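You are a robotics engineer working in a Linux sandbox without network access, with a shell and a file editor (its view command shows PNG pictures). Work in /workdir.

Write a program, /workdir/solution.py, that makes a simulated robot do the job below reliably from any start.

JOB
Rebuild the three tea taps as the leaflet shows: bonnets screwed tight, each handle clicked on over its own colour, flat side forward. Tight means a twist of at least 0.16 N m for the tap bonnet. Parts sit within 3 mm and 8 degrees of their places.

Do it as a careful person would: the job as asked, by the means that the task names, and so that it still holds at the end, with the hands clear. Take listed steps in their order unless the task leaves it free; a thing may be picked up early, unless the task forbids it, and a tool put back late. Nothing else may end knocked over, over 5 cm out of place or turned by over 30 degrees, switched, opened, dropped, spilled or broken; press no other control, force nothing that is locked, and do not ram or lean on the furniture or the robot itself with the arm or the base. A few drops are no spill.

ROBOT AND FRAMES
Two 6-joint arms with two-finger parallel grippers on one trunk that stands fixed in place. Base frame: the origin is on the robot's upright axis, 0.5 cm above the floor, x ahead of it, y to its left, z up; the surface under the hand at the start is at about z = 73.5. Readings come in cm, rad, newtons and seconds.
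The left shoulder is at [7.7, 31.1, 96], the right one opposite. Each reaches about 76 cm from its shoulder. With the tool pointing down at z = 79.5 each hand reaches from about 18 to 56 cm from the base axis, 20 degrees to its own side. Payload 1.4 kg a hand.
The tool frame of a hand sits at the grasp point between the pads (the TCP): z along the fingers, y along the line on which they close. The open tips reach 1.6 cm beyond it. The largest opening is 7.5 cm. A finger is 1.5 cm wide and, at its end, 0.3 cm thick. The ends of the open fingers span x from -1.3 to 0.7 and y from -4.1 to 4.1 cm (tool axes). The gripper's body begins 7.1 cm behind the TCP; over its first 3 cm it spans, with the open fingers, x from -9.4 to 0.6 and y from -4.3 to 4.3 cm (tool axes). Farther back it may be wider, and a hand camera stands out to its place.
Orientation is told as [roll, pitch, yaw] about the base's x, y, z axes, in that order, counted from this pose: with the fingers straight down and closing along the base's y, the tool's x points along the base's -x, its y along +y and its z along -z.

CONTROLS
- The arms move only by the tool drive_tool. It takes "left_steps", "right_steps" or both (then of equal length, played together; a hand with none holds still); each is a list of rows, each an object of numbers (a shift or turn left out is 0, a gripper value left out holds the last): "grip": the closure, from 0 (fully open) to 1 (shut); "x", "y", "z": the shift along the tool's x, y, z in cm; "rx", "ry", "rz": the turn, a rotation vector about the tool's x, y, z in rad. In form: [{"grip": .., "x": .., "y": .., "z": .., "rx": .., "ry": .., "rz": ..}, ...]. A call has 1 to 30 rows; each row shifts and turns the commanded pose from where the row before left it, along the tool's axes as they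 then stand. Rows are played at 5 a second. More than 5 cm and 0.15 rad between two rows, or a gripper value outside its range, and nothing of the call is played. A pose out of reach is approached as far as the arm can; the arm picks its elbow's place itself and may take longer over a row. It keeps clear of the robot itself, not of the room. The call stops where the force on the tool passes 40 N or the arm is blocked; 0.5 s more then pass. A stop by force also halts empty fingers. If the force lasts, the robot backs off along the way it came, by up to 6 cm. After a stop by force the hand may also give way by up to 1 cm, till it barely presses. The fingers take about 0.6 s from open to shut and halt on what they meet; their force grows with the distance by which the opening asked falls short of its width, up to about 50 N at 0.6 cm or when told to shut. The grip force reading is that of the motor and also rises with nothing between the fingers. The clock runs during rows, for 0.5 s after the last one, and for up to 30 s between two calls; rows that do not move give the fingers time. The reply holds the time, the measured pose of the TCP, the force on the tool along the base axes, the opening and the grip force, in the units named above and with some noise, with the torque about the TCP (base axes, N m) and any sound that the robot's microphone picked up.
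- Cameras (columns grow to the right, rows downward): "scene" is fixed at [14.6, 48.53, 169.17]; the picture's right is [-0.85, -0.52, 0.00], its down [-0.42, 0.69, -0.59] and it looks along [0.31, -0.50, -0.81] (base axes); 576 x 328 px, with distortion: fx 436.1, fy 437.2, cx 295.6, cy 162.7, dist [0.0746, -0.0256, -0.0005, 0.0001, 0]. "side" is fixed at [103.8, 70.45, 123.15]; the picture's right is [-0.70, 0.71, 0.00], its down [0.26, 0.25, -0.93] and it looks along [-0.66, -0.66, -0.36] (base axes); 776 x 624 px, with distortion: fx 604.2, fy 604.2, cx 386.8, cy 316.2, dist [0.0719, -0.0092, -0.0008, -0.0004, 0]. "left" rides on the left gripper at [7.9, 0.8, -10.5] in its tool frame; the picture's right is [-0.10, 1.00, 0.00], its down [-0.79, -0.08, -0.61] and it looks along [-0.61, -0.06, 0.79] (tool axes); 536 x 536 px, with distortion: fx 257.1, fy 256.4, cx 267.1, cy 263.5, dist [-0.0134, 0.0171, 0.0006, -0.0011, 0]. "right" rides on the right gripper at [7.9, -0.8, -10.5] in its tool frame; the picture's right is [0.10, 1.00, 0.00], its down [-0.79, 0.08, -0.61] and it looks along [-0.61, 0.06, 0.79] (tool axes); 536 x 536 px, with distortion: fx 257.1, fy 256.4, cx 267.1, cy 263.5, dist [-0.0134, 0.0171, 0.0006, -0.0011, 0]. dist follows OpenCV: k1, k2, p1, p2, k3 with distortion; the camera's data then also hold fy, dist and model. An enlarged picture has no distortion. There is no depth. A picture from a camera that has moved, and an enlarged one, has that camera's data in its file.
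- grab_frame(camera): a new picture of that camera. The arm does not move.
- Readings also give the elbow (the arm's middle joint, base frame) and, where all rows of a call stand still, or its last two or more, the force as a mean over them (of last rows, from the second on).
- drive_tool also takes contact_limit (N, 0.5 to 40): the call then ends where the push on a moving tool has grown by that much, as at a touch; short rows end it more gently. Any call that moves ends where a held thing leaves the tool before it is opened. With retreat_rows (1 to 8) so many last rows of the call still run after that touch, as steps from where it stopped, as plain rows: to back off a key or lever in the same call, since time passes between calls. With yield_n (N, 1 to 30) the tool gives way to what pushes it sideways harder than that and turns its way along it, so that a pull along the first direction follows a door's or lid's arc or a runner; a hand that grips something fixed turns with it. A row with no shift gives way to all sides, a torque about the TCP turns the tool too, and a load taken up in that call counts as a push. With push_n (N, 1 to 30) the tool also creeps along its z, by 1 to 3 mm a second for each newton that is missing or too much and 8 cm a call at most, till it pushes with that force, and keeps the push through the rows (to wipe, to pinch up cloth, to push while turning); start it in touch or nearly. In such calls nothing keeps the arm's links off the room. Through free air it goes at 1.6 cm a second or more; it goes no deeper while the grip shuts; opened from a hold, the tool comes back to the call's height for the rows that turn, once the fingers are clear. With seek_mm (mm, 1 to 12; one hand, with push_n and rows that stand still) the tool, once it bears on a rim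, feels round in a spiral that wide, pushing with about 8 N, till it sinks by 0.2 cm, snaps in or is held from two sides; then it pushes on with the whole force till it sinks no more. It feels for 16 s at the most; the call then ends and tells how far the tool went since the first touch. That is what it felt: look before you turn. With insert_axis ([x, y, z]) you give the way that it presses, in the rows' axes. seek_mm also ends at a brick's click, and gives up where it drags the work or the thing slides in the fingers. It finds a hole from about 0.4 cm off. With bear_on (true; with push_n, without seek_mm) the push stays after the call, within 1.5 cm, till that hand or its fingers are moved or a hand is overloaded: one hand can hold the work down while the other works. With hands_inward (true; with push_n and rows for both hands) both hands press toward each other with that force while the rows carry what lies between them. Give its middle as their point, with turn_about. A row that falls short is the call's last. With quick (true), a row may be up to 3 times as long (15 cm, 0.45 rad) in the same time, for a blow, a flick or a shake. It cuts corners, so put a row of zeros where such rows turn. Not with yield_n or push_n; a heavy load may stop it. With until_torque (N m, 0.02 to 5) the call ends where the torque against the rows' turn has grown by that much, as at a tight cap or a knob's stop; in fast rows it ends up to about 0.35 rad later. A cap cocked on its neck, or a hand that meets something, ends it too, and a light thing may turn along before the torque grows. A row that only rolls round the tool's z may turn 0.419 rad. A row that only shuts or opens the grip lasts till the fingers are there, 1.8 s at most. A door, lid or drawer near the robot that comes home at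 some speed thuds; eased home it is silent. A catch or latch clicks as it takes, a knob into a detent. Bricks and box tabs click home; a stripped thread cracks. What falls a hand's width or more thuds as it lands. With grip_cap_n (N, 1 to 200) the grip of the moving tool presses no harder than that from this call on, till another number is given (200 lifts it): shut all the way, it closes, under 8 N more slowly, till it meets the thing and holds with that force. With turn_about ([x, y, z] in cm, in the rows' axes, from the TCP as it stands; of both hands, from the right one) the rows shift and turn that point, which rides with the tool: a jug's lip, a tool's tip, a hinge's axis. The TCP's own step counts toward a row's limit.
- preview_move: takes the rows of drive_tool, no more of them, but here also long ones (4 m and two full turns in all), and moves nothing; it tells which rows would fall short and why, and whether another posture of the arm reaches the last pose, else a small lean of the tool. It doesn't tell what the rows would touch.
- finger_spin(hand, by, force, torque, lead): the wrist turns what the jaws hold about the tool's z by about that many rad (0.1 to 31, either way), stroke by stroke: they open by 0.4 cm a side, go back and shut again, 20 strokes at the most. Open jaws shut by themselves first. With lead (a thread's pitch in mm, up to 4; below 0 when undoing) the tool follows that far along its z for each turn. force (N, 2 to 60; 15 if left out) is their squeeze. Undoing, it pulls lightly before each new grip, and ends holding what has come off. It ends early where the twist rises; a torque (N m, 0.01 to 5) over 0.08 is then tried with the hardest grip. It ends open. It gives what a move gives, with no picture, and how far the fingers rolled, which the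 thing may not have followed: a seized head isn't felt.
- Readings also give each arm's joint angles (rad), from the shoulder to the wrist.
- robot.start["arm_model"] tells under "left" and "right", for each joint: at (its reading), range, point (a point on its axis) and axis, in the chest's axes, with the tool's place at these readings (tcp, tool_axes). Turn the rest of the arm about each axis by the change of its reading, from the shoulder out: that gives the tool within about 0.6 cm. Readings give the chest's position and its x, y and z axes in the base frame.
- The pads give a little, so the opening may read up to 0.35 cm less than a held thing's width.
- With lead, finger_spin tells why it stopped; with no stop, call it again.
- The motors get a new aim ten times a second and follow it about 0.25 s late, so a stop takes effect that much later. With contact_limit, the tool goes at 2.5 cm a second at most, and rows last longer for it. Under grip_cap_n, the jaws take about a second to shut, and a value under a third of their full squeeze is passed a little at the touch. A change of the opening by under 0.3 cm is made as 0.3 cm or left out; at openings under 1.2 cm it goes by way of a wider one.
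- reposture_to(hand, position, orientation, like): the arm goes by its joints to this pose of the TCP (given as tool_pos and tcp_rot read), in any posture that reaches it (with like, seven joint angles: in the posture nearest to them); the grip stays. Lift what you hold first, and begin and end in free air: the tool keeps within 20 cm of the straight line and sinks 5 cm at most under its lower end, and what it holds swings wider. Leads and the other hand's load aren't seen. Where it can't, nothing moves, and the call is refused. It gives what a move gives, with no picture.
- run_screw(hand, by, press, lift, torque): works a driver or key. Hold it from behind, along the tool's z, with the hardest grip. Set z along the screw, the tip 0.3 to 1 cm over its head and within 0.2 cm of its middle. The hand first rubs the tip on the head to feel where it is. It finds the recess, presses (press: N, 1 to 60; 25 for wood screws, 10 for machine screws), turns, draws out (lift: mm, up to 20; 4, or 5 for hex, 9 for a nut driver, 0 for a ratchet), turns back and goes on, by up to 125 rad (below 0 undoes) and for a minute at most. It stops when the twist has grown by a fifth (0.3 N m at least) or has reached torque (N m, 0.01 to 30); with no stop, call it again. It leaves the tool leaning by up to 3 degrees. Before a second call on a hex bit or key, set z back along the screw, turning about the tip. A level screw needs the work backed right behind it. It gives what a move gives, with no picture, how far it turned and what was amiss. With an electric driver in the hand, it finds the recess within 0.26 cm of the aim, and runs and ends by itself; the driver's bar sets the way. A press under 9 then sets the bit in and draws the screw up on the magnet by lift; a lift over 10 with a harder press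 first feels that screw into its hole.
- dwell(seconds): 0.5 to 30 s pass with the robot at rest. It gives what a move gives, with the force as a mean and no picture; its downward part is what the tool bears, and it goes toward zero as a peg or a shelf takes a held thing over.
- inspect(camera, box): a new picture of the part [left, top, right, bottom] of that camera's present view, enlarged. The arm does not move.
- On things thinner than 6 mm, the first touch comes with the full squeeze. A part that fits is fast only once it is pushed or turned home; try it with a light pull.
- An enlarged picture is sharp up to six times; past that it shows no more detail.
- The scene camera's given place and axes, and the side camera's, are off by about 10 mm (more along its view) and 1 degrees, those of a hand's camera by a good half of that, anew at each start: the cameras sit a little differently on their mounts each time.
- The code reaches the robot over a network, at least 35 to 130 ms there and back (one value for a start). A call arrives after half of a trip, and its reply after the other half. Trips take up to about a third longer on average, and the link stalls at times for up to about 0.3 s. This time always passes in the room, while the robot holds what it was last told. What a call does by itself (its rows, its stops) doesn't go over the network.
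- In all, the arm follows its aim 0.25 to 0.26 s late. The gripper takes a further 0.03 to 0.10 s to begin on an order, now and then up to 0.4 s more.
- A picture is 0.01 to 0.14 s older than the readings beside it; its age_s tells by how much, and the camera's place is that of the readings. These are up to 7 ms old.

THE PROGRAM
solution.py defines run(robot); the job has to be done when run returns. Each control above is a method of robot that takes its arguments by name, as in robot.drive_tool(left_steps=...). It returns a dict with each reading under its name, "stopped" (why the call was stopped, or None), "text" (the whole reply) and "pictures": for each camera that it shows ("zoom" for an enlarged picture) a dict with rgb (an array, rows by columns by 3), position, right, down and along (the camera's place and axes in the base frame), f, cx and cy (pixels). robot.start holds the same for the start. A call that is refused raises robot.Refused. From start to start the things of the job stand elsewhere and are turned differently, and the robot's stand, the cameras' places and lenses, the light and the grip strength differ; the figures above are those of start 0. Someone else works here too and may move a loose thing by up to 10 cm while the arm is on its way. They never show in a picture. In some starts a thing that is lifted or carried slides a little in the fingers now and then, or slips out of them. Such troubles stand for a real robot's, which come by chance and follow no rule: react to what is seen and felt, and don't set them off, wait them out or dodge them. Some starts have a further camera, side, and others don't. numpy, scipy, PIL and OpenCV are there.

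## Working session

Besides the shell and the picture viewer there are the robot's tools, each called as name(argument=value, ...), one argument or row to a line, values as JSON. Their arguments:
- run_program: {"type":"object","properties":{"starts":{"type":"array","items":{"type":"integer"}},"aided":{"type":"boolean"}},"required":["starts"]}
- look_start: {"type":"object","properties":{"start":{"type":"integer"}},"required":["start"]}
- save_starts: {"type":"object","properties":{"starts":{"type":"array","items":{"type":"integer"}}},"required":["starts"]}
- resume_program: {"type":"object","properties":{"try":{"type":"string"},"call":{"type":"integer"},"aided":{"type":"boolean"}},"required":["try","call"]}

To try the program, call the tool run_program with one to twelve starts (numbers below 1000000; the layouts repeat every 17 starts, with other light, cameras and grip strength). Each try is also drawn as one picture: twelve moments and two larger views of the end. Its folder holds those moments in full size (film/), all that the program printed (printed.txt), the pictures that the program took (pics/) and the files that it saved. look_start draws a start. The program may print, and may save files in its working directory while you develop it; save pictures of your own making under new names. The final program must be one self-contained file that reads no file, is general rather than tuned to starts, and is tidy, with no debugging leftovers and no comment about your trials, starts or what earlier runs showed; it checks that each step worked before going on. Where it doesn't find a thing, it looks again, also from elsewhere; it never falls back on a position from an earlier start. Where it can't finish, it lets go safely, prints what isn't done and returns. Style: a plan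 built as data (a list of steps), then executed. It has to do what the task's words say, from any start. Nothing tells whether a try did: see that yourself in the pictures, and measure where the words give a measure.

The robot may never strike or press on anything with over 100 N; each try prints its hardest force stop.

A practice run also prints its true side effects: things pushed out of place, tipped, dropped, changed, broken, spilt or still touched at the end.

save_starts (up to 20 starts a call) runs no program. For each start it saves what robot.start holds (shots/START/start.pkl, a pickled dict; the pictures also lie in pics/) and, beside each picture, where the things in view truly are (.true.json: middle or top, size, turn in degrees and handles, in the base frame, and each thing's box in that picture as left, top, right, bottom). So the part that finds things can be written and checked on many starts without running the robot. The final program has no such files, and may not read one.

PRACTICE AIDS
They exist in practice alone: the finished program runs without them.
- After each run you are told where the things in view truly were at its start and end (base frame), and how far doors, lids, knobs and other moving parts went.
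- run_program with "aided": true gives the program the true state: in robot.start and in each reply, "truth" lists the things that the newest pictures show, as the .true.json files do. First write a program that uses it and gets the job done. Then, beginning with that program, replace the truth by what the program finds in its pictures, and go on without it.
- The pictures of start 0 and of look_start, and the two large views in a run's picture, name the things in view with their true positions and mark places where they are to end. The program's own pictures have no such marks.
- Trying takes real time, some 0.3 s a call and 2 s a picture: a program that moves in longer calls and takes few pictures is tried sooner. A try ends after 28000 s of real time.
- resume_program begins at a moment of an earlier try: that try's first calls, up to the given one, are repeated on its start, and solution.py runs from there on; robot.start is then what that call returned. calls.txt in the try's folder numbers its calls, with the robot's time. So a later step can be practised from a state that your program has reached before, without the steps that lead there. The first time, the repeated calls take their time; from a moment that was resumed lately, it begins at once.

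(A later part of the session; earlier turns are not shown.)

View /workdir/tmp/a.png

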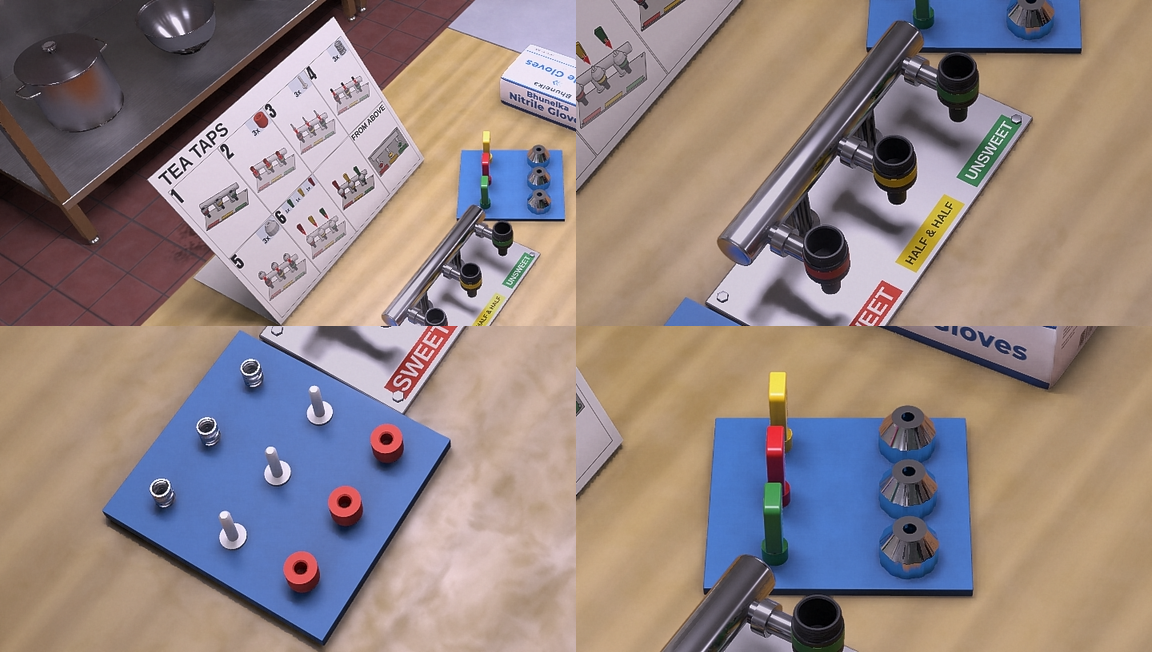

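View /workdir/tmp/b.png

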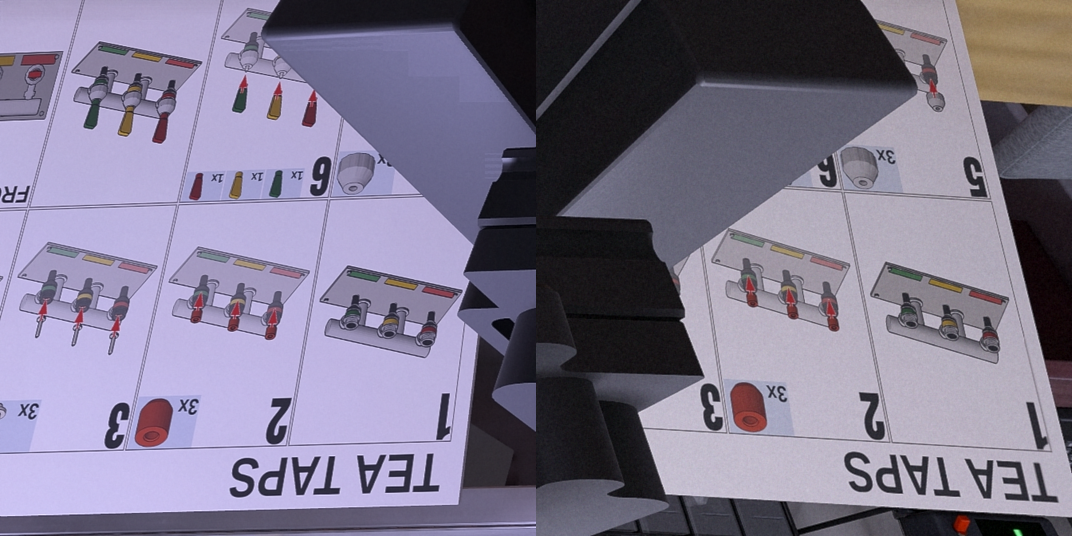

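View /workdir/tmp/c.png

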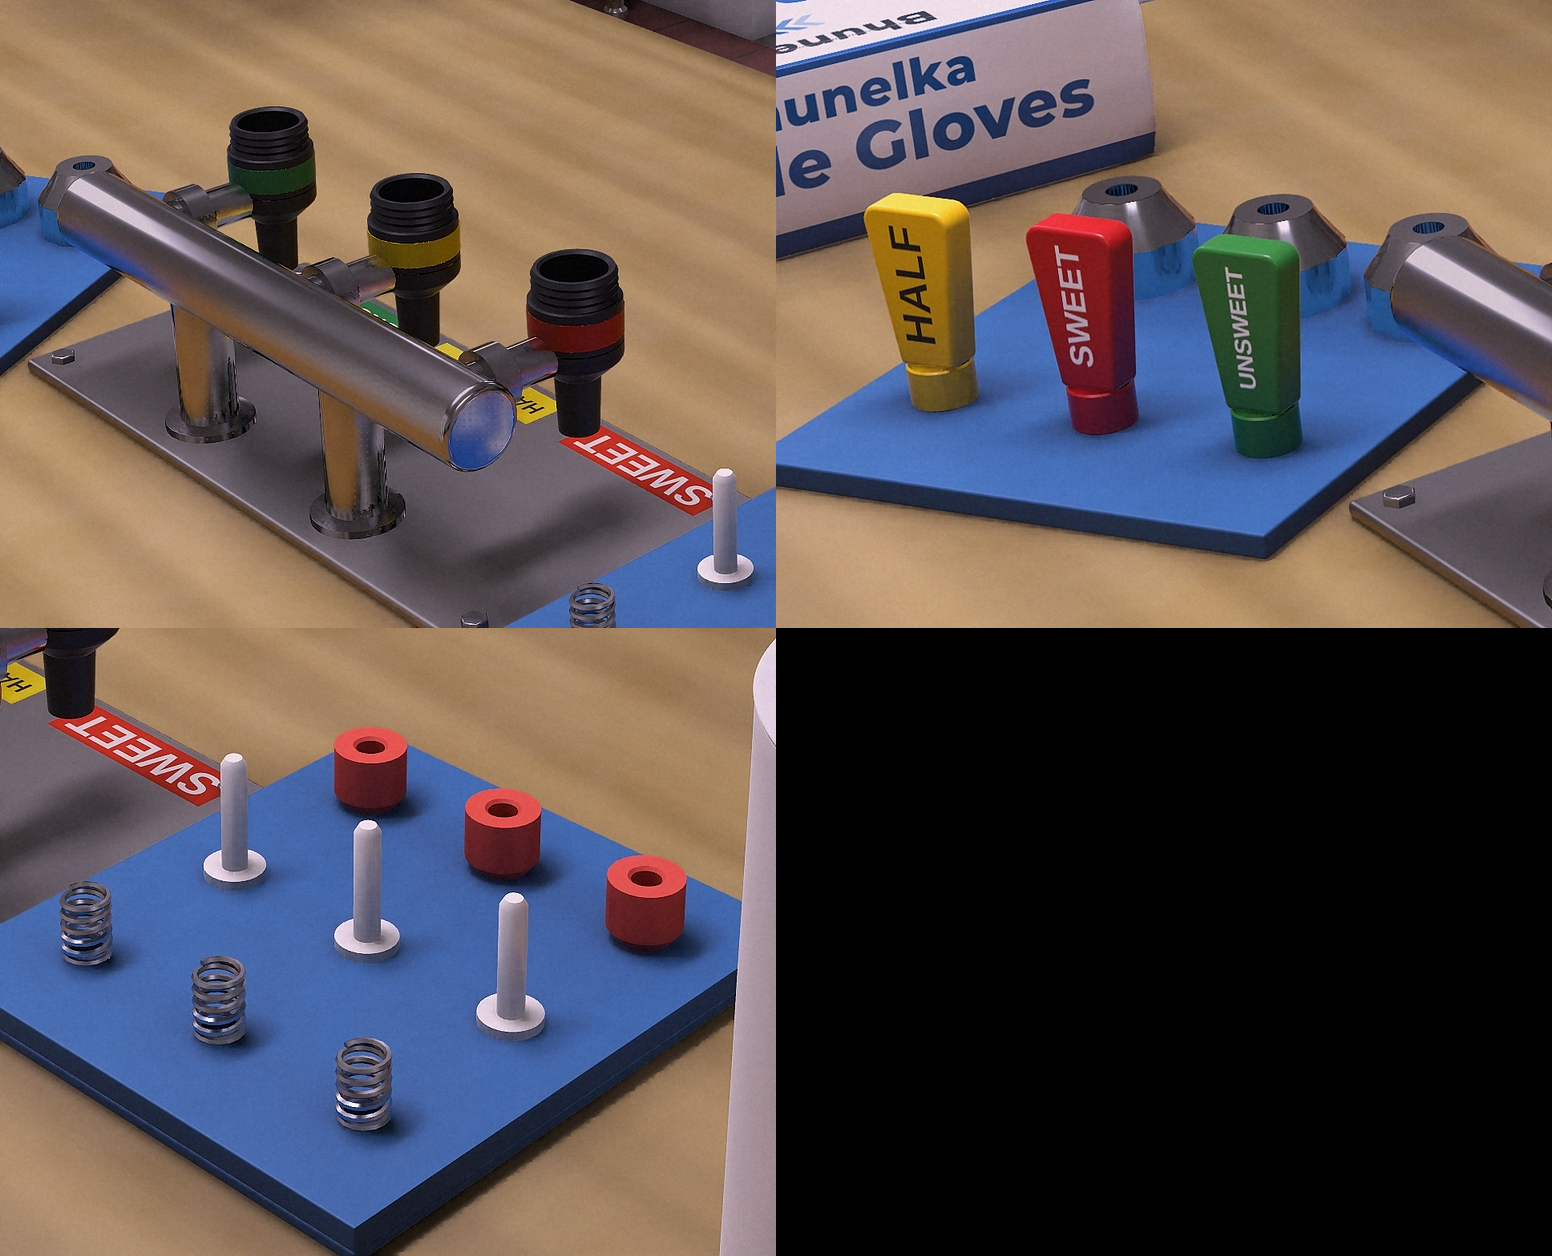

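View /workdir/tmp/d.png

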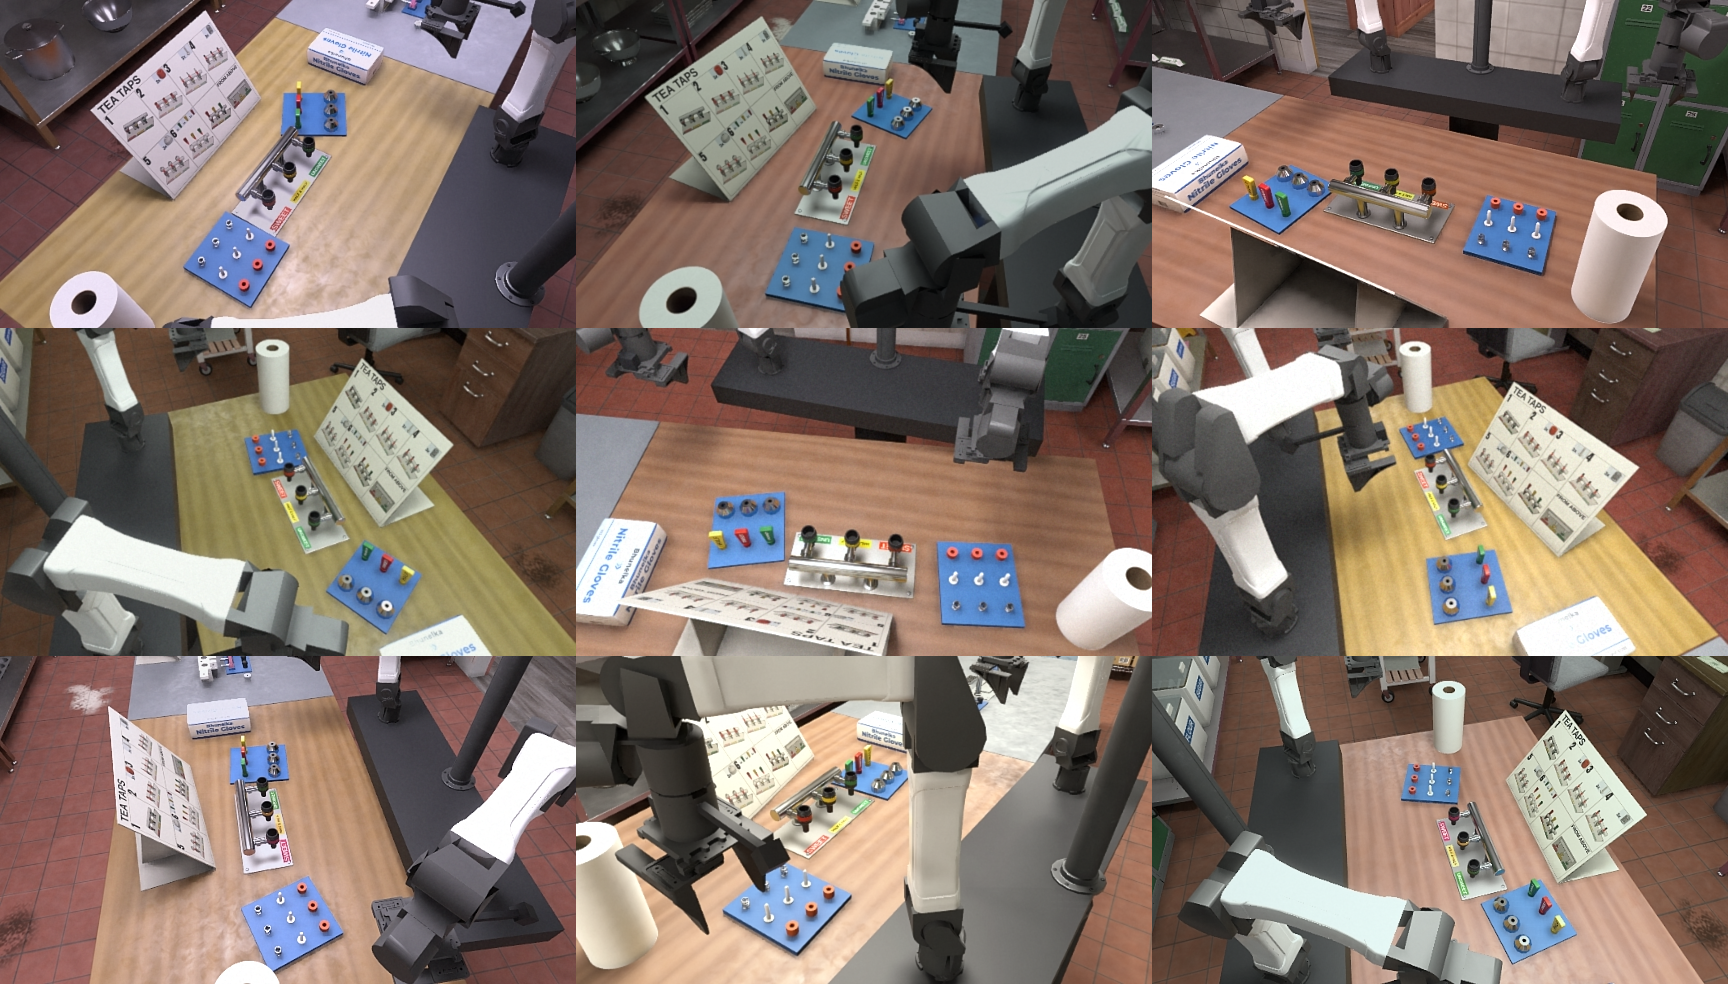

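View /workdir/tmp/e.png

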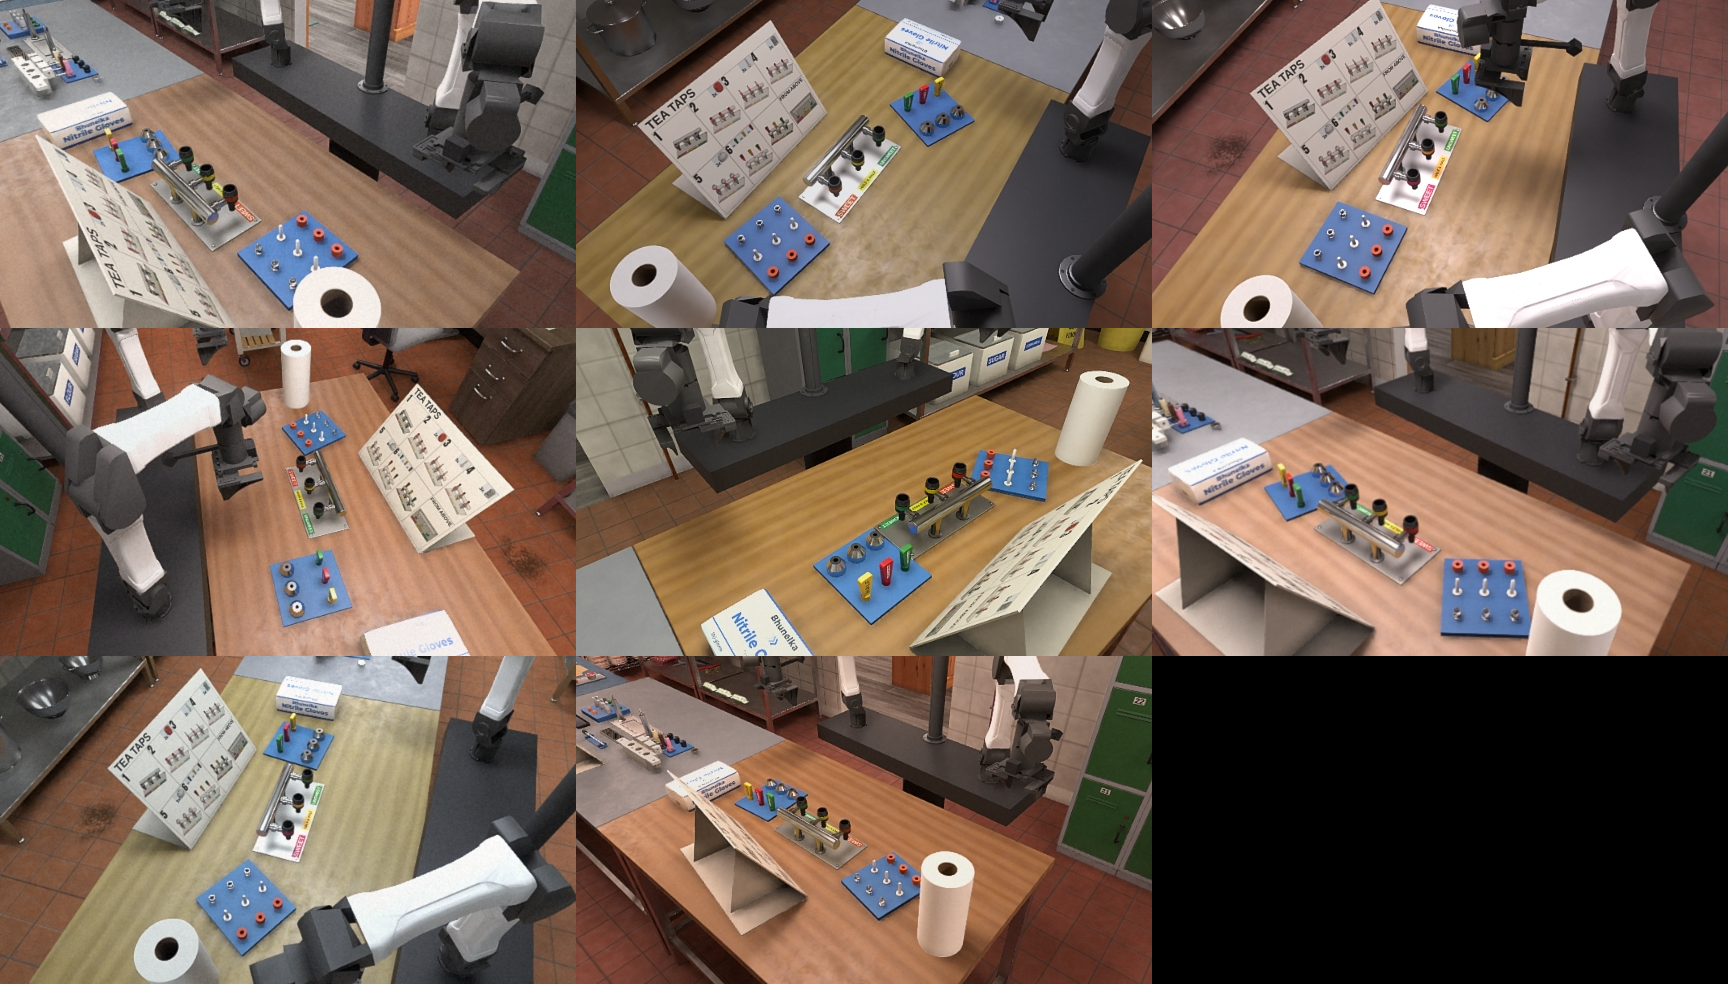

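```bash
cd /workdir; cat > t.py <<'E'
import pickle,json,numpy as np,glob
np.set_printoptions(precision=2,suppress=True,linewidth=200)
for s in range(17):
    d=pickle.load(open(f'shots/{s}/start.pkl','rb'))
    th={}
    for f in glob.glob(f'shots/{s}/pics/*.true.json'):
        for t in json.load(open(f))['things']: th[(t['name'],tuple(t['centre']))]=t
    print('---',s,d['left_tool_pos'],d['left_tcp_rot'],d['right_tool_pos'],d['right_tcp_rot'], d['chest position'])
    for n in ['rubber seat plug','white stem','steel spring','tap bonnet','red tap handle','kitchen roll']:
        L=[t for t in th.values() if t['name']==n]
        print('  ',n,[t['centre'] for t in L],L[0]['yaw'] if L else None,L[0]['size'] if L else '')
    for c,p in d['pictures'].items():
        print('  ',c,p['rgb'].shape,p['position'],p['f'],p['cx'],p['cy'],p.get('model'),p.get('dist'))
E
python3 t.py; python3 -c "
import cv2,scipy,numpy;print(cv2.__version__,scipy.__version__,numpy.__version__)
import importlib.metadata as m
print([d.name for d in m.distributions()])"
cat > solution.py <<'E'
import numpy as np
def run(robot):
    def z(cam,box):
        r=robot.inspect(camera=cam,box=box)
    for (u,v) in [(160,110),(195,70),(235,35),(195,155),(225,120),(250,85)]:
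        z('scene',[u-48,v-27,u+48,v+27])
E
```

```text
--- 0 [26.65, 46.11, 99.23] [0.014, 0.002, 0.004] [26.23, -46.75, 99.15] [-0.016, 0.0, -0.003] [0.0, 0.0, 96.0]
   rubber seat plug [[45.0, 25.1, 75.7], [45.1, 19.6, 75.7], [45.1, 14.1, 75.7]] -89.0 [2.3, 2.3, 2.0]
   white stem [[51.0, 25.2, 76.3], [51.1, 19.7, 76.3], [51.1, 14.2, 76.3]] -89.0 [1.9, 1.9, 4.8]
   steel spring [[57.0, 25.2, 75.7], [57.1, 19.7, 75.7], [57.1, 14.2, 75.7]] -89.0 [1.5, 1.5, 2.0]
   tap bonnet [[50.8, -27.1, 75.8], [53.4, -31.9, 75.8], [56.0, -36.7, 75.8]] -61.0 [4.2, 4.2, 3.0]
   red tap handle [[61.7, -27.3, 77.5]] -61.0 [2.9, 1.9, 6.4]
   kitchen roll [[60.6, 46.2, 85.0]] -91.0 [11.2, 11.2, 23.0]
   scene (328, 576, 3) [ 14.6   48.53 169.17] 436.1 295.6 162.7 radial [ 0.07 -0.03 -0.    0.    0.  ]
   right (536, 536, 3) [ 18.2  -47.34 109.64] 257.1 267.1 263.5 radial [-0.01  0.02  0.   -0.    0.  ]
   left (536, 536, 3) [ 18.73  46.85 109.74] 257.1 267.1 263.5 radial [-0.01  0.02  0.   -0.    0.  ]
   side (624, 776, 3) [103.8   70.45 123.15] 604.2 386.8 316.2 radial [ 0.07 -0.01 -0.   -0.    0.  ]
--- 1 [27.76, 44.04, 98.85] [0.014, 0.0, 0.004] [28.29, -17.04, 101.19] [0.003, 0.018, 0.005] [0.01, -0.0, 96.0]
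   rubber seat plug [[46.1, 24.6, 75.3], [45.6, 19.2, 75.3], [45.0, 13.7, 75.3]] -95.0 [2.3, 2.3, 2.0]
   white stem [[52.1, 24.1, 75.9], [51.5, 18.6, 75.9], [51.0, 13.1, 75.9]] -95.0 [1.9, 1.9, 4.8]
   steel spring [[58.0, 23.5, 75.3], [57.5, 18.0, 75.3], [57.0, 12.6, 75.3]] -95.0 [1.5, 1.5, 2.0]
   tap bonnet [[39.4, -31.0, 75.4], [37.1, -36.0, 75.4], [34.7, -41.0, 75.4]] -115.0 [4.2, 4.2, 3.0]
   red tap handle [[45.7, -40.0, 77.1]] -115.0 [2.9, 1.9, 6.4]
   kitchen roll [] None 
   scene (328, 576, 3) [ 36.76  68.83 154.48] 430.8 295.6 162.7 radial [ 0.07 -0.03 -0.    0.    0.  ]
   right (536, 536, 3) [ 20.45 -17.89 111.8 ] 257.1 267.1 263.5 radial [-0.01  0.02  0.   -0.    0.  ]
   left (536, 536, 3) [ 19.85  44.8  109.34] 257.1 267.1 263.5 radial [-0.01  0.02  0.   -0.    0.  ]
   side (624, 776, 3) [ -5.3  -76.99 119.31] 748.9 386.8 316.2 radial [ 0.07 -0.01 -0.   -0.    0.  ]
--- 2 [26.59, 46.35, 99.45] [0.012, 0.0, 0.003] [26.09, -46.25, 102.8] [-0.014, 0.002, -0.005] [-0.02, -0.02, 96.01]
   rubber seat plug [[45.9, 28.8, 75.9], [45.7, 23.3, 75.9], [45.6, 17.8, 75.9]] -92.0 [2.3, 2.3, 2.0]
   white stem [[51.9, 28.6, 76.5], [51.7, 23.1, 76.5], [51.6, 17.6, 76.5]] -92.0 [1.9, 1.9, 4.8]
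   steel spring [[57.9, 28.5, 75.9], [57.7, 23.0, 75.9], [57.6, 17.5, 75.9]] -92.0 [1.5, 1.5, 2.0]
   tap bonnet [[54.0, -26.3, 76.0], [52.7, -31.6, 76.0], [51.5, -37.0, 76.0]] -103.0 [4.2, 4.2, 3.0]
   red tap handle [[62.0, -33.8, 77.7]] -103.0 [2.9, 1.9, 6.4]
   kitchen roll [[62.8, 43.0, 85.2]] -93.0 [11.2, 11.2, 23.0]
   scene (328, 576, 3) [121.51  31.17 146.  ] 431.2 295.6 162.7 radial [ 0.07 -0.03 -0.    0.    0.  ]
   right (536, 536, 3) [ 18.07 -46.86 113.29] 257.1 267.1 263.5 radial [-0.01  0.02  0.   -0.    0.  ]
   left (536, 536, 3) [ 18.69  47.08 109.97] 257.1 267.1 263.5 radial [-0.01  0.02  0.   -0.    0.  ]
   side (624, 776, 3) [ 39.03  88.3  127.98] 831.5 386.8 316.2 radial [ 0.07 -0.01 -0.   -0.    0.  ]
--- 3 [23.79, 49.08, 99.58] [0.014, 0.004, 0.003] [28.34, -43.09, 99.64] [-0.012, 0.002, -0.002] [-0.01, 0.0, 96.0]
   rubber seat plug [[42.5, 34.7, 76.1], [42.5, 29.2, 76.1], [42.5, 23.7, 76.1]] -90.0 [2.3, 2.3, 2.0]
   white stem [[48.5, 34.7, 76.7], [48.5, 29.2, 76.7], [48.5, 23.7, 76.7]] -90.0 [1.9, 1.9, 4.8]
   steel spring [[54.5, 34.7, 76.1], [54.5, 29.2, 76.1], [54.5, 23.7, 76.1]] -90.0 [1.5, 1.5, 2.0]
   tap bonnet [[55.1, -22.3, 76.2], [58.5, -26.6, 76.2], [61.9, -31.0, 76.2]] -52.0 [4.2, 4.2, 3.0]
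   red tap handle [[66.0, -20.8, 77.9]] -52.0 [2.9, 1.9, 6.4]
   kitchen roll [[53.5, 54.5, 85.4]] -83.0 [11.2, 11.2, 23.0]
   scene (328, 576, 3) [ 31.15 -59.92 161.79] 369.7 295.6 162.7 radial [ 0.07 -0.03 -0.    0.    0.  ]
   right (536, 536, 3) [ 20.35 -43.75 110.11] 257.1 267.1 263.5 radial [-0.01  0.02  0.   -0.    0.  ]
   left (536, 536, 3) [ 15.9   49.78 110.11] 257.1 267.1 263.5 radial [-0.01  0.02  0.   -0.    0.  ]
   side (624, 776, 3) [-15.38  69.7  131.13] 831.5 386.8 316.2 radial [ 0.07 -0.01 -0.   -0.    0.  ]
--- 4 [33.7, 28.03, 100.46] [0.006, -0.01, -0.002] [29.13, -42.2, 100.23] [-0.015, -0.002, -0.005] [0.01, 0.01, 96.01]
   rubber seat plug [[44.4, 37.3, 76.7], [45.5, 31.9, 76.7], [46.5, 26.5, 76.7]] -79.0 [2.3, 2.3, 2.0]
   white stem [[50.3, 38.4, 77.4], [51.3, 33.0, 77.4], [52.4, 27.6, 77.4]] -79.0 [1.9, 1.9, 4.8]
   steel spring [[56.2, 39.6, 76.7], [57.2, 34.2, 76.7], [58.3, 28.8, 76.7]] -79.0 [1.5, 1.5, 2.0]
   tap bonnet [[43.3, -18.2, 76.8], [45.1, -23.4, 76.8], [46.9, -28.6, 76.8]] -71.0 [4.2, 4.2, 3.0]
   red tap handle [[54.0, -20.3, 78.5]] -71.0 [2.9, 1.9, 6.4]
   kitchen roll [] None 
   scene (328, 576, 3) [ 93.64  18.84 167.45] 436.1 295.6 162.7 radial [ 0.07 -0.03 -0.    0.    0.  ]
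   right (536, 536, 3) [ 21.1  -42.81 110.71] 257.1 267.1 263.5 radial [-0.01  0.02  0.   -0.    0.  ]
   left (536, 536, 3) [ 25.68  28.92 110.86] 257.1 267.1 263.5 radial [-0.01  0.02  0.   -0.    0.  ]
   side (624, 776, 3) [-30.23 136.81 158.13] 831.5 386.8 316.2 radial [ 0.07 -0.01 -0.   -0.    0.  ]
--- 5 [25.25, 47.14, 100.04] [0.012, 0.0, 0.003] [25.9, -9.05, 100.38] [-0.002, -0.011, 0.003] [0.0, 0.02, 95.98]
   rubber seat plug [[47.5, 31.9, 76.7], [48.1, 26.4, 76.7], [48.6, 20.9, 76.7]] -85.0 [2.3, 2.3, 2.0]
   white stem [[53.5, 32.4, 77.3], [54.0, 27.0, 77.3], [54.6, 21.5, 77.3]] -85.0 [1.9, 1.9, 4.8]
   steel spring [[59.5, 33.0, 76.7], [60.0, 27.6, 76.7], [60.5, 22.1, 76.7]] -85.0 [1.5, 1.5, 2.0]
   tap bonnet [[42.3, -24.4, 76.8], [41.4, -29.8, 76.8], [40.5, -35.2, 76.8]] -100.0 [4.2, 4.2, 3.0]
   red tap handle [[50.8, -31.4, 78.5]] -100.0 [2.9, 1.9, 6.4]
   kitchen roll [[55.3, 48.6, 86.0]] -87.0 [11.2, 11.2, 23.0]
   scene (328, 576, 3) [ 29.57 -62.61 153.58] 319.0 295.6 162.7 radial [ 0.07 -0.03 -0.    0.    0.  ]
   right (536, 536, 3) [ 17.77  -9.87 110.76] 257.1 267.1 263.5 radial [-0.01  0.02  0.   -0.    0.  ]
   left (536, 536, 3) [ 17.31  47.92 110.56] 257.1 267.1 263.5 radial [-0.01  0.02  0.   -0.    0.  ]
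   side (624, 776, 3) [  38.46 -155.29  134.49] 831.5 386.8 316.2 radial [ 0.07 -0.01 -0.   -0.    0.  ]
--- 6 [24.43, 48.31, 100.22] [0.012, 0.005, 0.004] [27.98, -44.02, 100.19] [-0.014, -0.002, -0.002] [0.0, 0.0, 96.02]
   rubber seat plug [[38.6, 32.7, 76.7], [40.4, 27.5, 76.7], [42.3, 22.3, 76.7]] -70.0 [2.3, 2.3, 2.0]
   white stem [[44.3, 34.7, 77.3], [46.1, 29.5, 77.3], [47.9, 24.3, 77.3]] -70.0 [1.9, 1.9, 4.8]
   steel spring [[49.9, 36.7, 76.7], [51.7, 31.5, 76.7], [53.6, 26.4, 76.7]] -70.0 [1.5, 1.5, 2.0]
   tap bonnet [[44.8, -21.1, 76.8], [44.5, -26.6, 76.8], [44.3, -32.1, 76.8]] -93.0 [4.2, 4.2, 3.0]
   red tap handle [[54.0, -27.0, 78.5]] -93.0 [2.9, 1.9, 6.4]
   kitchen roll [[55.3, 50.3, 86.0]] -87.0 [11.2, 11.2, 23.0]
   scene (328, 576, 3) [ 49.11  67.76 160.94] 368.0 295.6 162.7 radial [ 0.07 -0.03 -0.    0.    0.  ]
   right (536, 536, 3) [ 19.93 -44.68 110.67] 257.1 267.1 263.5 radial [-0.01  0.02  0.   -0.    0.  ]
   left (536, 536, 3) [ 16.55  49.06 110.77] 257.1 267.1 263.5 radial [-0.01  0.02  0.   -0.    0.  ]
   side (624, 776, 3) [ 39.85 -85.73 120.94] 772.8 386.8 316.2 radial [ 0.07 -0.01 -0.   -0.    0.  ]
--- 7 [23.4, 48.76, 103.05] [0.012, 0.002, 0.004] [28.35, -43.09, 99.31] [-0.012, 0.002, -0.006] [0.01, -0.01, 95.99]
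   rubber seat plug [[34.0, 33.2, 75.6], [34.4, 27.7, 75.6], [34.8, 22.2, 75.6]] -86.0 [2.3, 2.3, 2.0]
   white stem [[40.0, 33.6, 76.3], [40.4, 28.2, 76.3], [40.8, 22.7, 76.3]] -86.0 [1.9, 1.9, 4.8]
   steel spring [[45.9, 34.1, 75.6], [46.3, 28.6, 75.6], [46.7, 23.1, 75.6]] -86.0 [1.5, 1.5, 2.0]
   tap bonnet [[51.5, -17.7, 75.7], [52.3, -23.2, 75.7], [53.1, -28.6, 75.7]] -82.0 [4.2, 4.2, 3.0]
   red tap handle [[61.7, -21.8, 77.4]] -82.0 [2.9, 1.9, 6.4]
   kitchen roll [[57.8, 52.2, 84.9]] -85.0 [11.2, 11.2, 23.0]
   scene (328, 576, 3) [ -9.75  67.67 138.95] 436.1 295.6 162.7 radial [ 0.07 -0.03 -0.    0.    0.  ]
   right (536, 536, 3) [ 20.35 -43.72 109.8 ] 257.1 267.1 263.5 radial [-0.01  0.02  0.   -0.    0.  ]
   left (536, 536, 3) [ 15.5   49.53 113.57] 257.1 267.1 263.5 radial [-0.01  0.02  0.   -0.    0.  ]
   side (624, 776, 3) [ 57.04 -85.5  118.91] 813.0 386.8 316.2 radial [ 0.07 -0.01 -0.   -0.    0.  ]
--- 8 [23.9, 48.9, 101.41] [0.011, -0.004, 0.002] [28.52, -43.19, 98.74] [-0.014, -0.002, -0.003] [-0.0, 0.0, 95.99]
   rubber seat plug [[41.1, 36.0, 75.3], [39.5, 30.8, 75.3], [38.0, 25.5, 75.3]] -106.0 [2.3, 2.3, 2.0]
   white stem [[46.8, 34.4, 75.9], [45.3, 29.1, 75.9], [43.7, 23.8, 75.9]] -106.0 [1.9, 1.9, 4.8]
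   steel spring [[52.6, 32.7, 75.3], [51.0, 27.4, 75.3], [49.5, 22.1, 75.3]] -106.0 [1.5, 1.5, 2.0]
   tap bonnet [[55.1, -19.9, 75.4], [56.2, -25.3, 75.4], [57.3, -30.7, 75.4]] -79.0 [4.2, 4.2, 3.0]
   red tap handle [[65.5, -23.5, 77.1]] -79.0 [2.9, 1.9, 6.4]
   kitchen roll [[55.2, 49.3, 84.6]] -86.0 [11.2, 11.2, 23.0]
   scene (328, 576, 3) [ 30.72 -57.05 163.33] 360.4 295.6 162.7 radial [ 0.07 -0.03 -0.    0.    0.  ]
   right (536, 536, 3) [ 20.49 -43.82 109.2 ] 257.1 267.1 263.5 radial [-0.01  0.02  0.   -0.    0.  ]
   left (536, 536, 3) [ 15.93  49.7  111.88] 257.1 267.1 263.5 radial [-0.01  0.02  0.   -0.    0.  ]
   side (624, 776, 3) [ -7.6   77.6  116.77] 831.5 386.8 316.2 radial [ 0.07 -0.01 -0.   -0.    0.  ]
--- 9 [25.23, 47.55, 99.01] [0.011, 0.001, 0.003] [27.34, -44.76, 99.11] [-0.009, -0.002, -0.001] [-0.0, -0.0, 96.01]
   rubber seat plug [[39.2, 31.5, 75.5], [39.3, 26.0, 75.5], [39.4, 20.5, 75.5]] -89.0 [2.3, 2.3, 2.0]
   white stem [[45.2, 31.6, 76.2], [45.3, 26.1, 76.2], [45.4, 20.6, 76.2]] -89.0 [1.9, 1.9, 4.8]
   steel spring [[51.2, 31.8, 75.5], [51.3, 26.3, 75.5], [51.4, 20.8, 75.5]] -89.0 [1.5, 1.5, 2.0]
   tap bonnet [[53.0, -23.0, 75.6], [52.4, -28.5, 75.6], [51.8, -33.9, 75.6]] -96.0 [4.2, 4.2, 3.0]
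   red tap handle [[61.8, -29.5, 77.3]] -96.0 [2.9, 1.9, 6.4]
   kitchen roll [[57.8, 49.1, 84.8]] -88.0 [11.2, 11.2, 23.0]
   scene (328, 576, 3) [ 81.21  68.29 142.41] 409.8 295.6 162.7 radial [ 0.07 -0.03 -0.    0.    0.  ]
   right (536, 536, 3) [ 19.29 -45.47 109.58] 257.1 267.1 263.5 radial [-0.01  0.02  0.   -0.    0.  ]
   left (536, 536, 3) [ 17.16  48.32 109.39] 257.1 267.1 263.5 radial [-0.01  0.02  0.   -0.    0.  ]
   side (624, 776, 3) [ 15.51  23.82 180.17] 686.3 386.8 316.2 radial [ 0.07 -0.01 -0.   -0.    0.  ]
--- 10 [26.16, 46.48, 98.89] [0.012, 0.006, 0.004] [26.37, -46.01, 102.73] [-0.014, -0.002, -0.005] [0.01, 0.01, 96.0]
   rubber seat plug [[52.2, 29.7, 75.3], [51.1, 24.3, 75.3], [50.0, 18.9, 75.3]] -102.0 [2.3, 2.3, 2.0]
   white stem [[58.0, 28.5, 76.0], [56.9, 23.1, 76.0], [55.8, 17.7, 76.0]] -102.0 [1.9, 1.9, 4.8]
   steel spring [[63.9, 27.3, 75.3], [62.8, 21.9, 75.3], [61.7, 16.6, 75.3]] -102.0 [1.5, 1.5, 2.0]
   tap bonnet [[42.5, -26.3, 75.4], [40.1, -31.3, 75.4], [37.8, -36.3, 75.4]] -115.0 [4.2, 4.2, 3.0]
   red tap handle [[48.7, -35.4, 77.1]] -115.0 [2.9, 1.9, 6.4]
   kitchen roll [] None 
   scene (328, 576, 3) [ 13.16  48.36 168.32] 436.1 295.6 162.7 radial [ 0.07 -0.03 -0.    0.    0.  ]
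   right (536, 536, 3) [ 18.33 -46.62 113.2 ] 257.1 267.1 263.5 radial [-0.01  0.02  0.   -0.    0.  ]
   left (536, 536, 3) [ 18.27  47.21 109.43] 257.1 267.1 263.5 radial [-0.01  0.02  0.   -0.    0.  ]
   side (624, 776, 3) [  3.2  -83.81 112.03] 831.5 386.8 316.2 radial [ 0.07 -0.01 -0.   -0.    0.  ]
--- 11 [27.11, 45.17, 100.51] [0.014, -0.003, 0.005] [30.11, -14.04, 100.7] [0.009, 0.002, 0.004] [0.01, -0.0, 96.0]
   rubber seat plug [[54.9, 26.5, 77.0], [54.3, 21.0, 77.0], [53.7, 15.6, 77.0]] -97.0 [2.3, 2.3, 2.0]
   white stem [[60.9, 25.8, 77.6], [60.3, 20.3, 77.6], [59.6, 14.9, 77.6]] -97.0 [1.9, 1.9, 4.8]
   steel spring [[66.9, 25.1, 77.0], [66.2, 19.6, 77.0], [65.6, 14.2, 77.0]] -97.0 [1.5, 1.5, 2.0]
   tap bonnet [[41.5, -29.1, 77.1], [39.4, -34.2, 77.1], [37.2, -39.2, 77.1]] -113.0 [4.2, 4.2, 3.0]
   red tap handle [[48.1, -37.9, 78.8]] -113.0 [2.9, 1.9, 6.4]
   kitchen roll [] None 
   scene (328, 576, 3) [ 27.93  54.82 167.34] 436.1 295.6 162.7 radial [ 0.07 -0.03 -0.    0.    0.  ]
   right (536, 536, 3) [ 22.13 -14.97 111.18] 257.1 267.1 263.5 radial [-0.01  0.02  0.   -0.    0.  ]
   left (536, 536, 3) [ 19.16  45.88 111.  ] 257.1 267.1 263.5 radial [-0.01  0.02  0.   -0.    0.  ]
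   side (624, 776, 3) [-13.33 -67.37 122.22] 730.9 386.8 316.2 radial [ 0.07 -0.01 -0.   -0.    0.  ]
--- 12 [25.67, 46.76, 99.73] [0.016, 0.0, 0.005] [25.63, -9.13, 99.93] [0.009, 0.002, 0.005] [-0.0, -0.0, 96.02]
   rubber seat plug [[53.2, 30.0, 76.2], [54.9, 24.8, 76.2], [56.5, 19.5, 76.2]] -73.0 [2.3, 2.3, 2.0]
   white stem [[58.9, 31.8, 76.9], [60.6, 26.6, 76.9], [62.2, 21.3, 76.9]] -73.0 [1.9, 1.9, 4.8]
   steel spring [[64.6, 33.6, 76.2], [66.3, 28.4, 76.2], [67.9, 23.1, 76.2]] -73.0 [1.5, 1.5, 2.0]
   tap bonnet [[37.6, -25.7, 76.3], [37.7, -31.2, 76.3], [37.8, -36.7, 76.3]] -89.0 [4.2, 4.2, 3.0]
   red tap handle [[47.2, -31.0, 78.0]] -89.0 [2.9, 1.9, 6.4]
   kitchen roll [[58.8, 47.5, 85.5]] -89.0 [11.2, 11.2, 23.0]
   scene (328, 576, 3) [ 32.78 -56.99 160.98] 307.0 295.6 162.7 radial [ 0.07 -0.03 -0.    0.    0.  ]
   right (536, 536, 3) [ 17.63 -10.06 110.44] 257.1 267.1 263.5 radial [-0.01  0.02  0.   -0.    0.  ]
   left (536, 536, 3) [ 17.75  47.42 110.22] 257.1 267.1 263.5 radial [-0.01  0.02  0.   -0.    0.  ]
   side (624, 776, 3) [-24.11 -95.3  131.04] 831.5 386.8 316.2 radial [ 0.07 -0.01 -0.   -0.    0.  ]
--- 13 [26.26, 46.12, 100.43] [0.012, -0.002, 0.005] [26.18, -46.17, 100.29] [-0.016, 0.002, -0.002] [0.01, -0.0, 96.01]
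   rubber seat plug [[47.9, 24.7, 76.9], [50.6, 19.9, 76.9], [53.3, 15.1, 76.9]] -61.0 [2.3, 2.3, 2.0]
   white stem [[53.2, 27.6, 77.5], [55.8, 22.8, 77.5], [58.5, 18.0, 77.5]] -61.0 [1.9, 1.9, 4.8]
   steel spring [[58.4, 30.6, 76.9], [61.1, 25.8, 76.9], [63.8, 21.0, 76.9]] -61.0 [1.5, 1.5, 2.0]
   tap bonnet [[52.0, -22.4, 77.0], [52.2, -27.9, 77.0], [52.3, -33.4, 77.0]] -89.0 [4.2, 4.2, 3.0]
   red tap handle [[61.7, -27.7, 78.7]] -89.0 [2.9, 1.9, 6.4]
   kitchen roll [[62.3, 45.3, 86.2]] -91.0 [11.2, 11.2, 23.0]
   scene (328, 576, 3) [100.91 -63.77 143.85] 399.8 295.6 162.7 radial [ 0.07 -0.03 -0.    0.    0.  ]
   right (536, 536, 3) [ 18.17 -46.8  110.79] 257.1 267.1 263.5 radial [-0.01  0.02  0.   -0.    0.  ]
   left (536, 536, 3) [ 18.61  46.8  110.52] 257.1 267.1 263.5 radial [-0.01  0.02  0.   -0.    0.  ]
   side (624, 776, 3) [ 13.66  87.13 110.38] 831.5 386.8 316.2 radial [ 0.07 -0.01 -0.   -0.    0.  ]
--- 14 [23.75, 48.98, 98.92] [0.012, 0.004, 0.002] [28.33, -43.21, 98.91] [-0.012, 0.002, -0.005] [0.01, -0.01, 95.99]
   rubber seat plug [[40.7, 32.8, 75.4], [44.4, 28.8, 75.4], [48.2, 24.7, 75.4]] -47.0 [2.3, 2.3, 2.0]
   white stem [[45.1, 36.9, 76.0], [48.8, 32.9, 76.0], [52.6, 28.8, 76.0]] -47.0 [1.9, 1.9, 4.8]
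   steel spring [[49.5, 41.0, 75.4], [53.2, 36.9, 75.4], [57.0, 32.9, 75.4]] -47.0 [1.5, 1.5, 2.0]
   tap bonnet [[50.2, -17.7, 75.5], [49.3, -23.1, 75.5], [48.4, -28.5, 75.5]] -100.0 [4.2, 4.2, 3.0]
   red tap handle [[58.7, -24.7, 77.2]] -100.0 [2.9, 1.9, 6.4]
   kitchen roll [[55.6, 54.0, 84.7]] -84.0 [11.2, 11.2, 23.0]
   scene (328, 576, 3) [ 96.3   68.54 143.02] 436.1 295.6 162.7 radial [ 0.07 -0.03 -0.    0.    0.  ]
   right (536, 536, 3) [ 20.33 -43.83 109.41] 257.1 267.1 263.5 radial [-0.01  0.02  0.   -0.    0.  ]
   left (536, 536, 3) [ 15.89  49.71 109.46] 257.1 267.1 263.5 radial [-0.01  0.02  0.   -0.    0.  ]
   side (624, 776, 3) [-16.78  73.8  113.95] 793.0 386.8 316.2 radial [ 0.07 -0.01 -0.   -0.    0.  ]
--- 15 [24.39, 48.92, 98.77] [0.012, 0.003, 0.004] [27.97, -43.64, 98.59] [-0.01, 0.002, -0.005] [-0.02, -0.01, 96.02]
   rubber seat plug [[50.6, 37.0, 75.2], [48.1, 32.1, 75.2], [45.6, 27.2, 75.2]] -117.0 [2.3, 2.3, 2.0]
   white stem [[55.9, 34.2, 75.8], [53.4, 29.3, 75.8], [50.9, 24.5, 75.8]] -117.0 [1.9, 1.9, 4.8]
   steel spring [[61.3, 31.5, 75.2], [58.7, 26.6, 75.2], [56.2, 21.7, 75.2]] -117.0 [1.5, 1.5, 2.0]
   tap bonnet [[55.4, -23.4, 75.3], [55.2, -28.9, 75.3], [55.0, -34.4, 75.3]] -93.0 [4.2, 4.2, 3.0]
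   red tap handle [[64.7, -29.3, 77.0]] -93.0 [2.9, 1.9, 6.4]
   kitchen roll [[56.7, 49.9, 84.5]] -86.0 [11.2, 11.2, 23.0]
   scene (328, 576, 3) [ 27.09  63.36 166.12] 393.8 295.6 162.7 radial [ 0.07 -0.03 -0.    0.    0.  ]
   right (536, 536, 3) [ 19.97 -44.29 109.1 ] 257.1 267.1 263.5 radial [-0.01  0.02  0.   -0.    0.  ]
   left (536, 536, 3) [ 16.49  49.69 109.31] 257.1 267.1 263.5 radial [-0.01  0.02  0.   -0.    0.  ]
   side (624, 776, 3) [ 16.13 122.74 138.23] 831.5 386.8 316.2 radial [ 0.07 -0.01 -0.   -0.    0.  ]
--- 16 [24.2, 48.64, 99.61] [0.014, 0.003, 0.004] [28.06, -43.68, 99.37] [-0.014, 0.002, -0.003] [-0.0, -0.0, 96.0]
   rubber seat plug [[49.3, 36.0, 76.0], [48.4, 30.6, 76.0], [47.6, 25.1, 76.0]] -99.0 [2.3, 2.3, 2.0]
   white stem [[55.2, 35.1, 76.7], [54.4, 29.7, 76.7], [53.5, 24.2, 76.7]] -99.0 [1.9, 1.9, 4.8]
   steel spring [[61.1, 34.2, 76.0], [60.3, 28.8, 76.0], [59.5, 23.3, 76.0]] -99.0 [1.5, 1.5, 2.0]
   tap bonnet [[46.0, -23.0, 76.1], [46.7, -28.5, 76.1], [47.4, -34.0, 76.1]] -83.0 [4.2, 4.2, 3.0]
   red tap handle [[56.1, -27.3, 77.8]] -83.0 [2.9, 1.9, 6.4]
   kitchen roll [[58.3, 50.9, 85.3]] -87.0 [11.2, 11.2, 23.0]
   scene (328, 576, 3) [117.46  87.3  162.7 ] 436.1 295.6 162.7 radial [ 0.07 -0.03 -0.    0.    0.  ]
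   right (536, 536, 3) [ 20.04 -44.31 109.87] 257.1 267.1 263.5 radial [-0.01  0.02  0.   -0.    0.  ]
   left (536, 536, 3) [ 16.33  49.38 110.16] 257.1 267.1 263.5 radial [-0.01  0.02  0.   -0.    0.  ]
   side (624, 776, 3) [-10.76  78.01 109.4 ] 817.3 386.8 316.2 radial [ 0.07 -0.01 -0.   -0.    0.  ]
4.12.0 1.16.1 2.3.5
['opencv-python-headless', 'PyOpenGL', 'scipy', 'pillow', 'fsspec', 'numpy', 'absl-py', 'glfw', 'mujoco', 'etils', 'typing_extensions', 'importlib_resources', 'zipp']
```

run_program(
  starts=[11],
)

```text
start 11: the program ran to its end; ended at 0 s after 6 calls; force stops 0; side effects: none; picture: runs/003_start11/film.png
truly, at the start (base frame, cm): rubber seat plug middle [54.9, 26.5, 77.0], turned -97.0 degrees; white stem middle [60.9, 25.8, 77.6], turned -97.0 degrees; steel spring middle [66.9, 25.1, 77.0], turned -97.0 degrees; rubber seat plug middle [54.3, 21.0, 77.0], turned -97.0 degrees; white stem middle [60.3, 20.3, 77.6], turned -97.0 degrees; steel spring middle [66.2, 19.6, 77.0], turned -97.0 degrees; rubber seat plug middle [53.7, 15.6, 77.0], turned -97.0 degrees; white stem middle [59.6, 14.9, 77.6], turned -97.0 degrees; steel spring middle [65.6, 14.2, 77.0], turned -97.0 degrees; tap bonnet middle [41.5, -29.1, 77.1], turned -113.0 degrees; red tap handle middle [48.1, -37.9, 78.8], turned -113.0 degrees; tap bonnet middle [39.4, -34.2, 77.1], turned -113.0 degrees; yellow tap handle middle [46.0, -42.9, 78.8], turned -113.0 degrees; tap bonnet middle [37.2, -39.2, 77.1], turned -113.0 degrees; green tap handle middle [50.3, -32.8, 78.8], turned -113.0 degrees; blue peg board middle [44.0, -36.1, 75.7], turned -113.0 degrees
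truly, at the end (base frame, cm): rubber seat plug middle [54.9, 26.5, 77.0], turned -97.0 degrees; white stem middle [60.9, 25.8, 77.6], turned -97.0 degrees; steel spring middle [66.9, 25.1, 77.0], turned -97.0 degrees; rubber seat plug middle [54.3, 21.0, 77.0], turned -97.0 degrees; white stem middle [60.3, 20.3, 77.6], turned -97.0 degrees; steel spring middle [66.2, 19.6, 77.0], turned -97.0 degrees; rubber seat plug middle [53.7, 15.6, 77.0], turned -97.0 degrees; white stem middle [59.6, 14.9, 77.6], turned -97.0 degrees; steel spring middle [65.6, 14.2, 77.0], turned -97.0 degrees; tap bonnet middle [41.5, -29.1, 77.1], turned -113.0 degrees; red tap handle middle [48.1, -37.9, 78.8], turned -113.0 degrees; tap bonnet middle [39.4, -34.2, 77.1], turned -113.0 degrees; yellow tap handle middle [46.0, -42.9, 78.8], turned -113.0 degrees; tap bonnet middle [37.2, -39.2, 77.1], turned -113.0 degrees; green tap handle middle [50.3, -32.8, 78.8], turned -113.0 degrees; blue peg board middle [44.0, -36.1, 75.7], turned -113.0 degrees
```

look_start(
  start=4,
)

```text
time: 0.0
left_tool_pos: [33.7, 28.03, 100.46]
left_tcp_rot: [0.006, -0.01, -0.002]
left_ft_force: [-0.1, 0.4, 0.0]
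left_ft_torque: [-0.03, -0.01, 0.01]
left_grip_width: 7.49
left_gripper_force: 0.0
left_joint angles: [0.065, 0.183, 0.0, 1.525, 1.422, 1.578, 0.063]
left_elbow: [12.8, 29.61, 122.0]
right_tool_pos: [29.13, -42.2, 100.23]
right_tcp_rot: [-0.015, -0.002, -0.005]
right_ft_force: [0.5, 0.1, -0.4]
right_ft_torque: [-0.04, -0.05, 0.01]
right_grip_width: 7.49
right_gripper_force: 0.0
right_joint angles: [-0.41, 0.106, 0.0, 1.623, 1.403, 1.585, -0.407]
right_elbow: [10.41, -31.91, 122.21]
chest position: [0.01, 0.01, 96.01]
chest axes: [[1.0, 0.0, 0.0], [0.0, 1.0, 0.0], [0.0, 0.0, 1.0]]
pictures: runs/004_start4/pics/000_scene.png, runs/004_start4/pics/000_right.png, runs/004_start4/pics/000_left.png, runs/004_start4/pics/000_side.png
```

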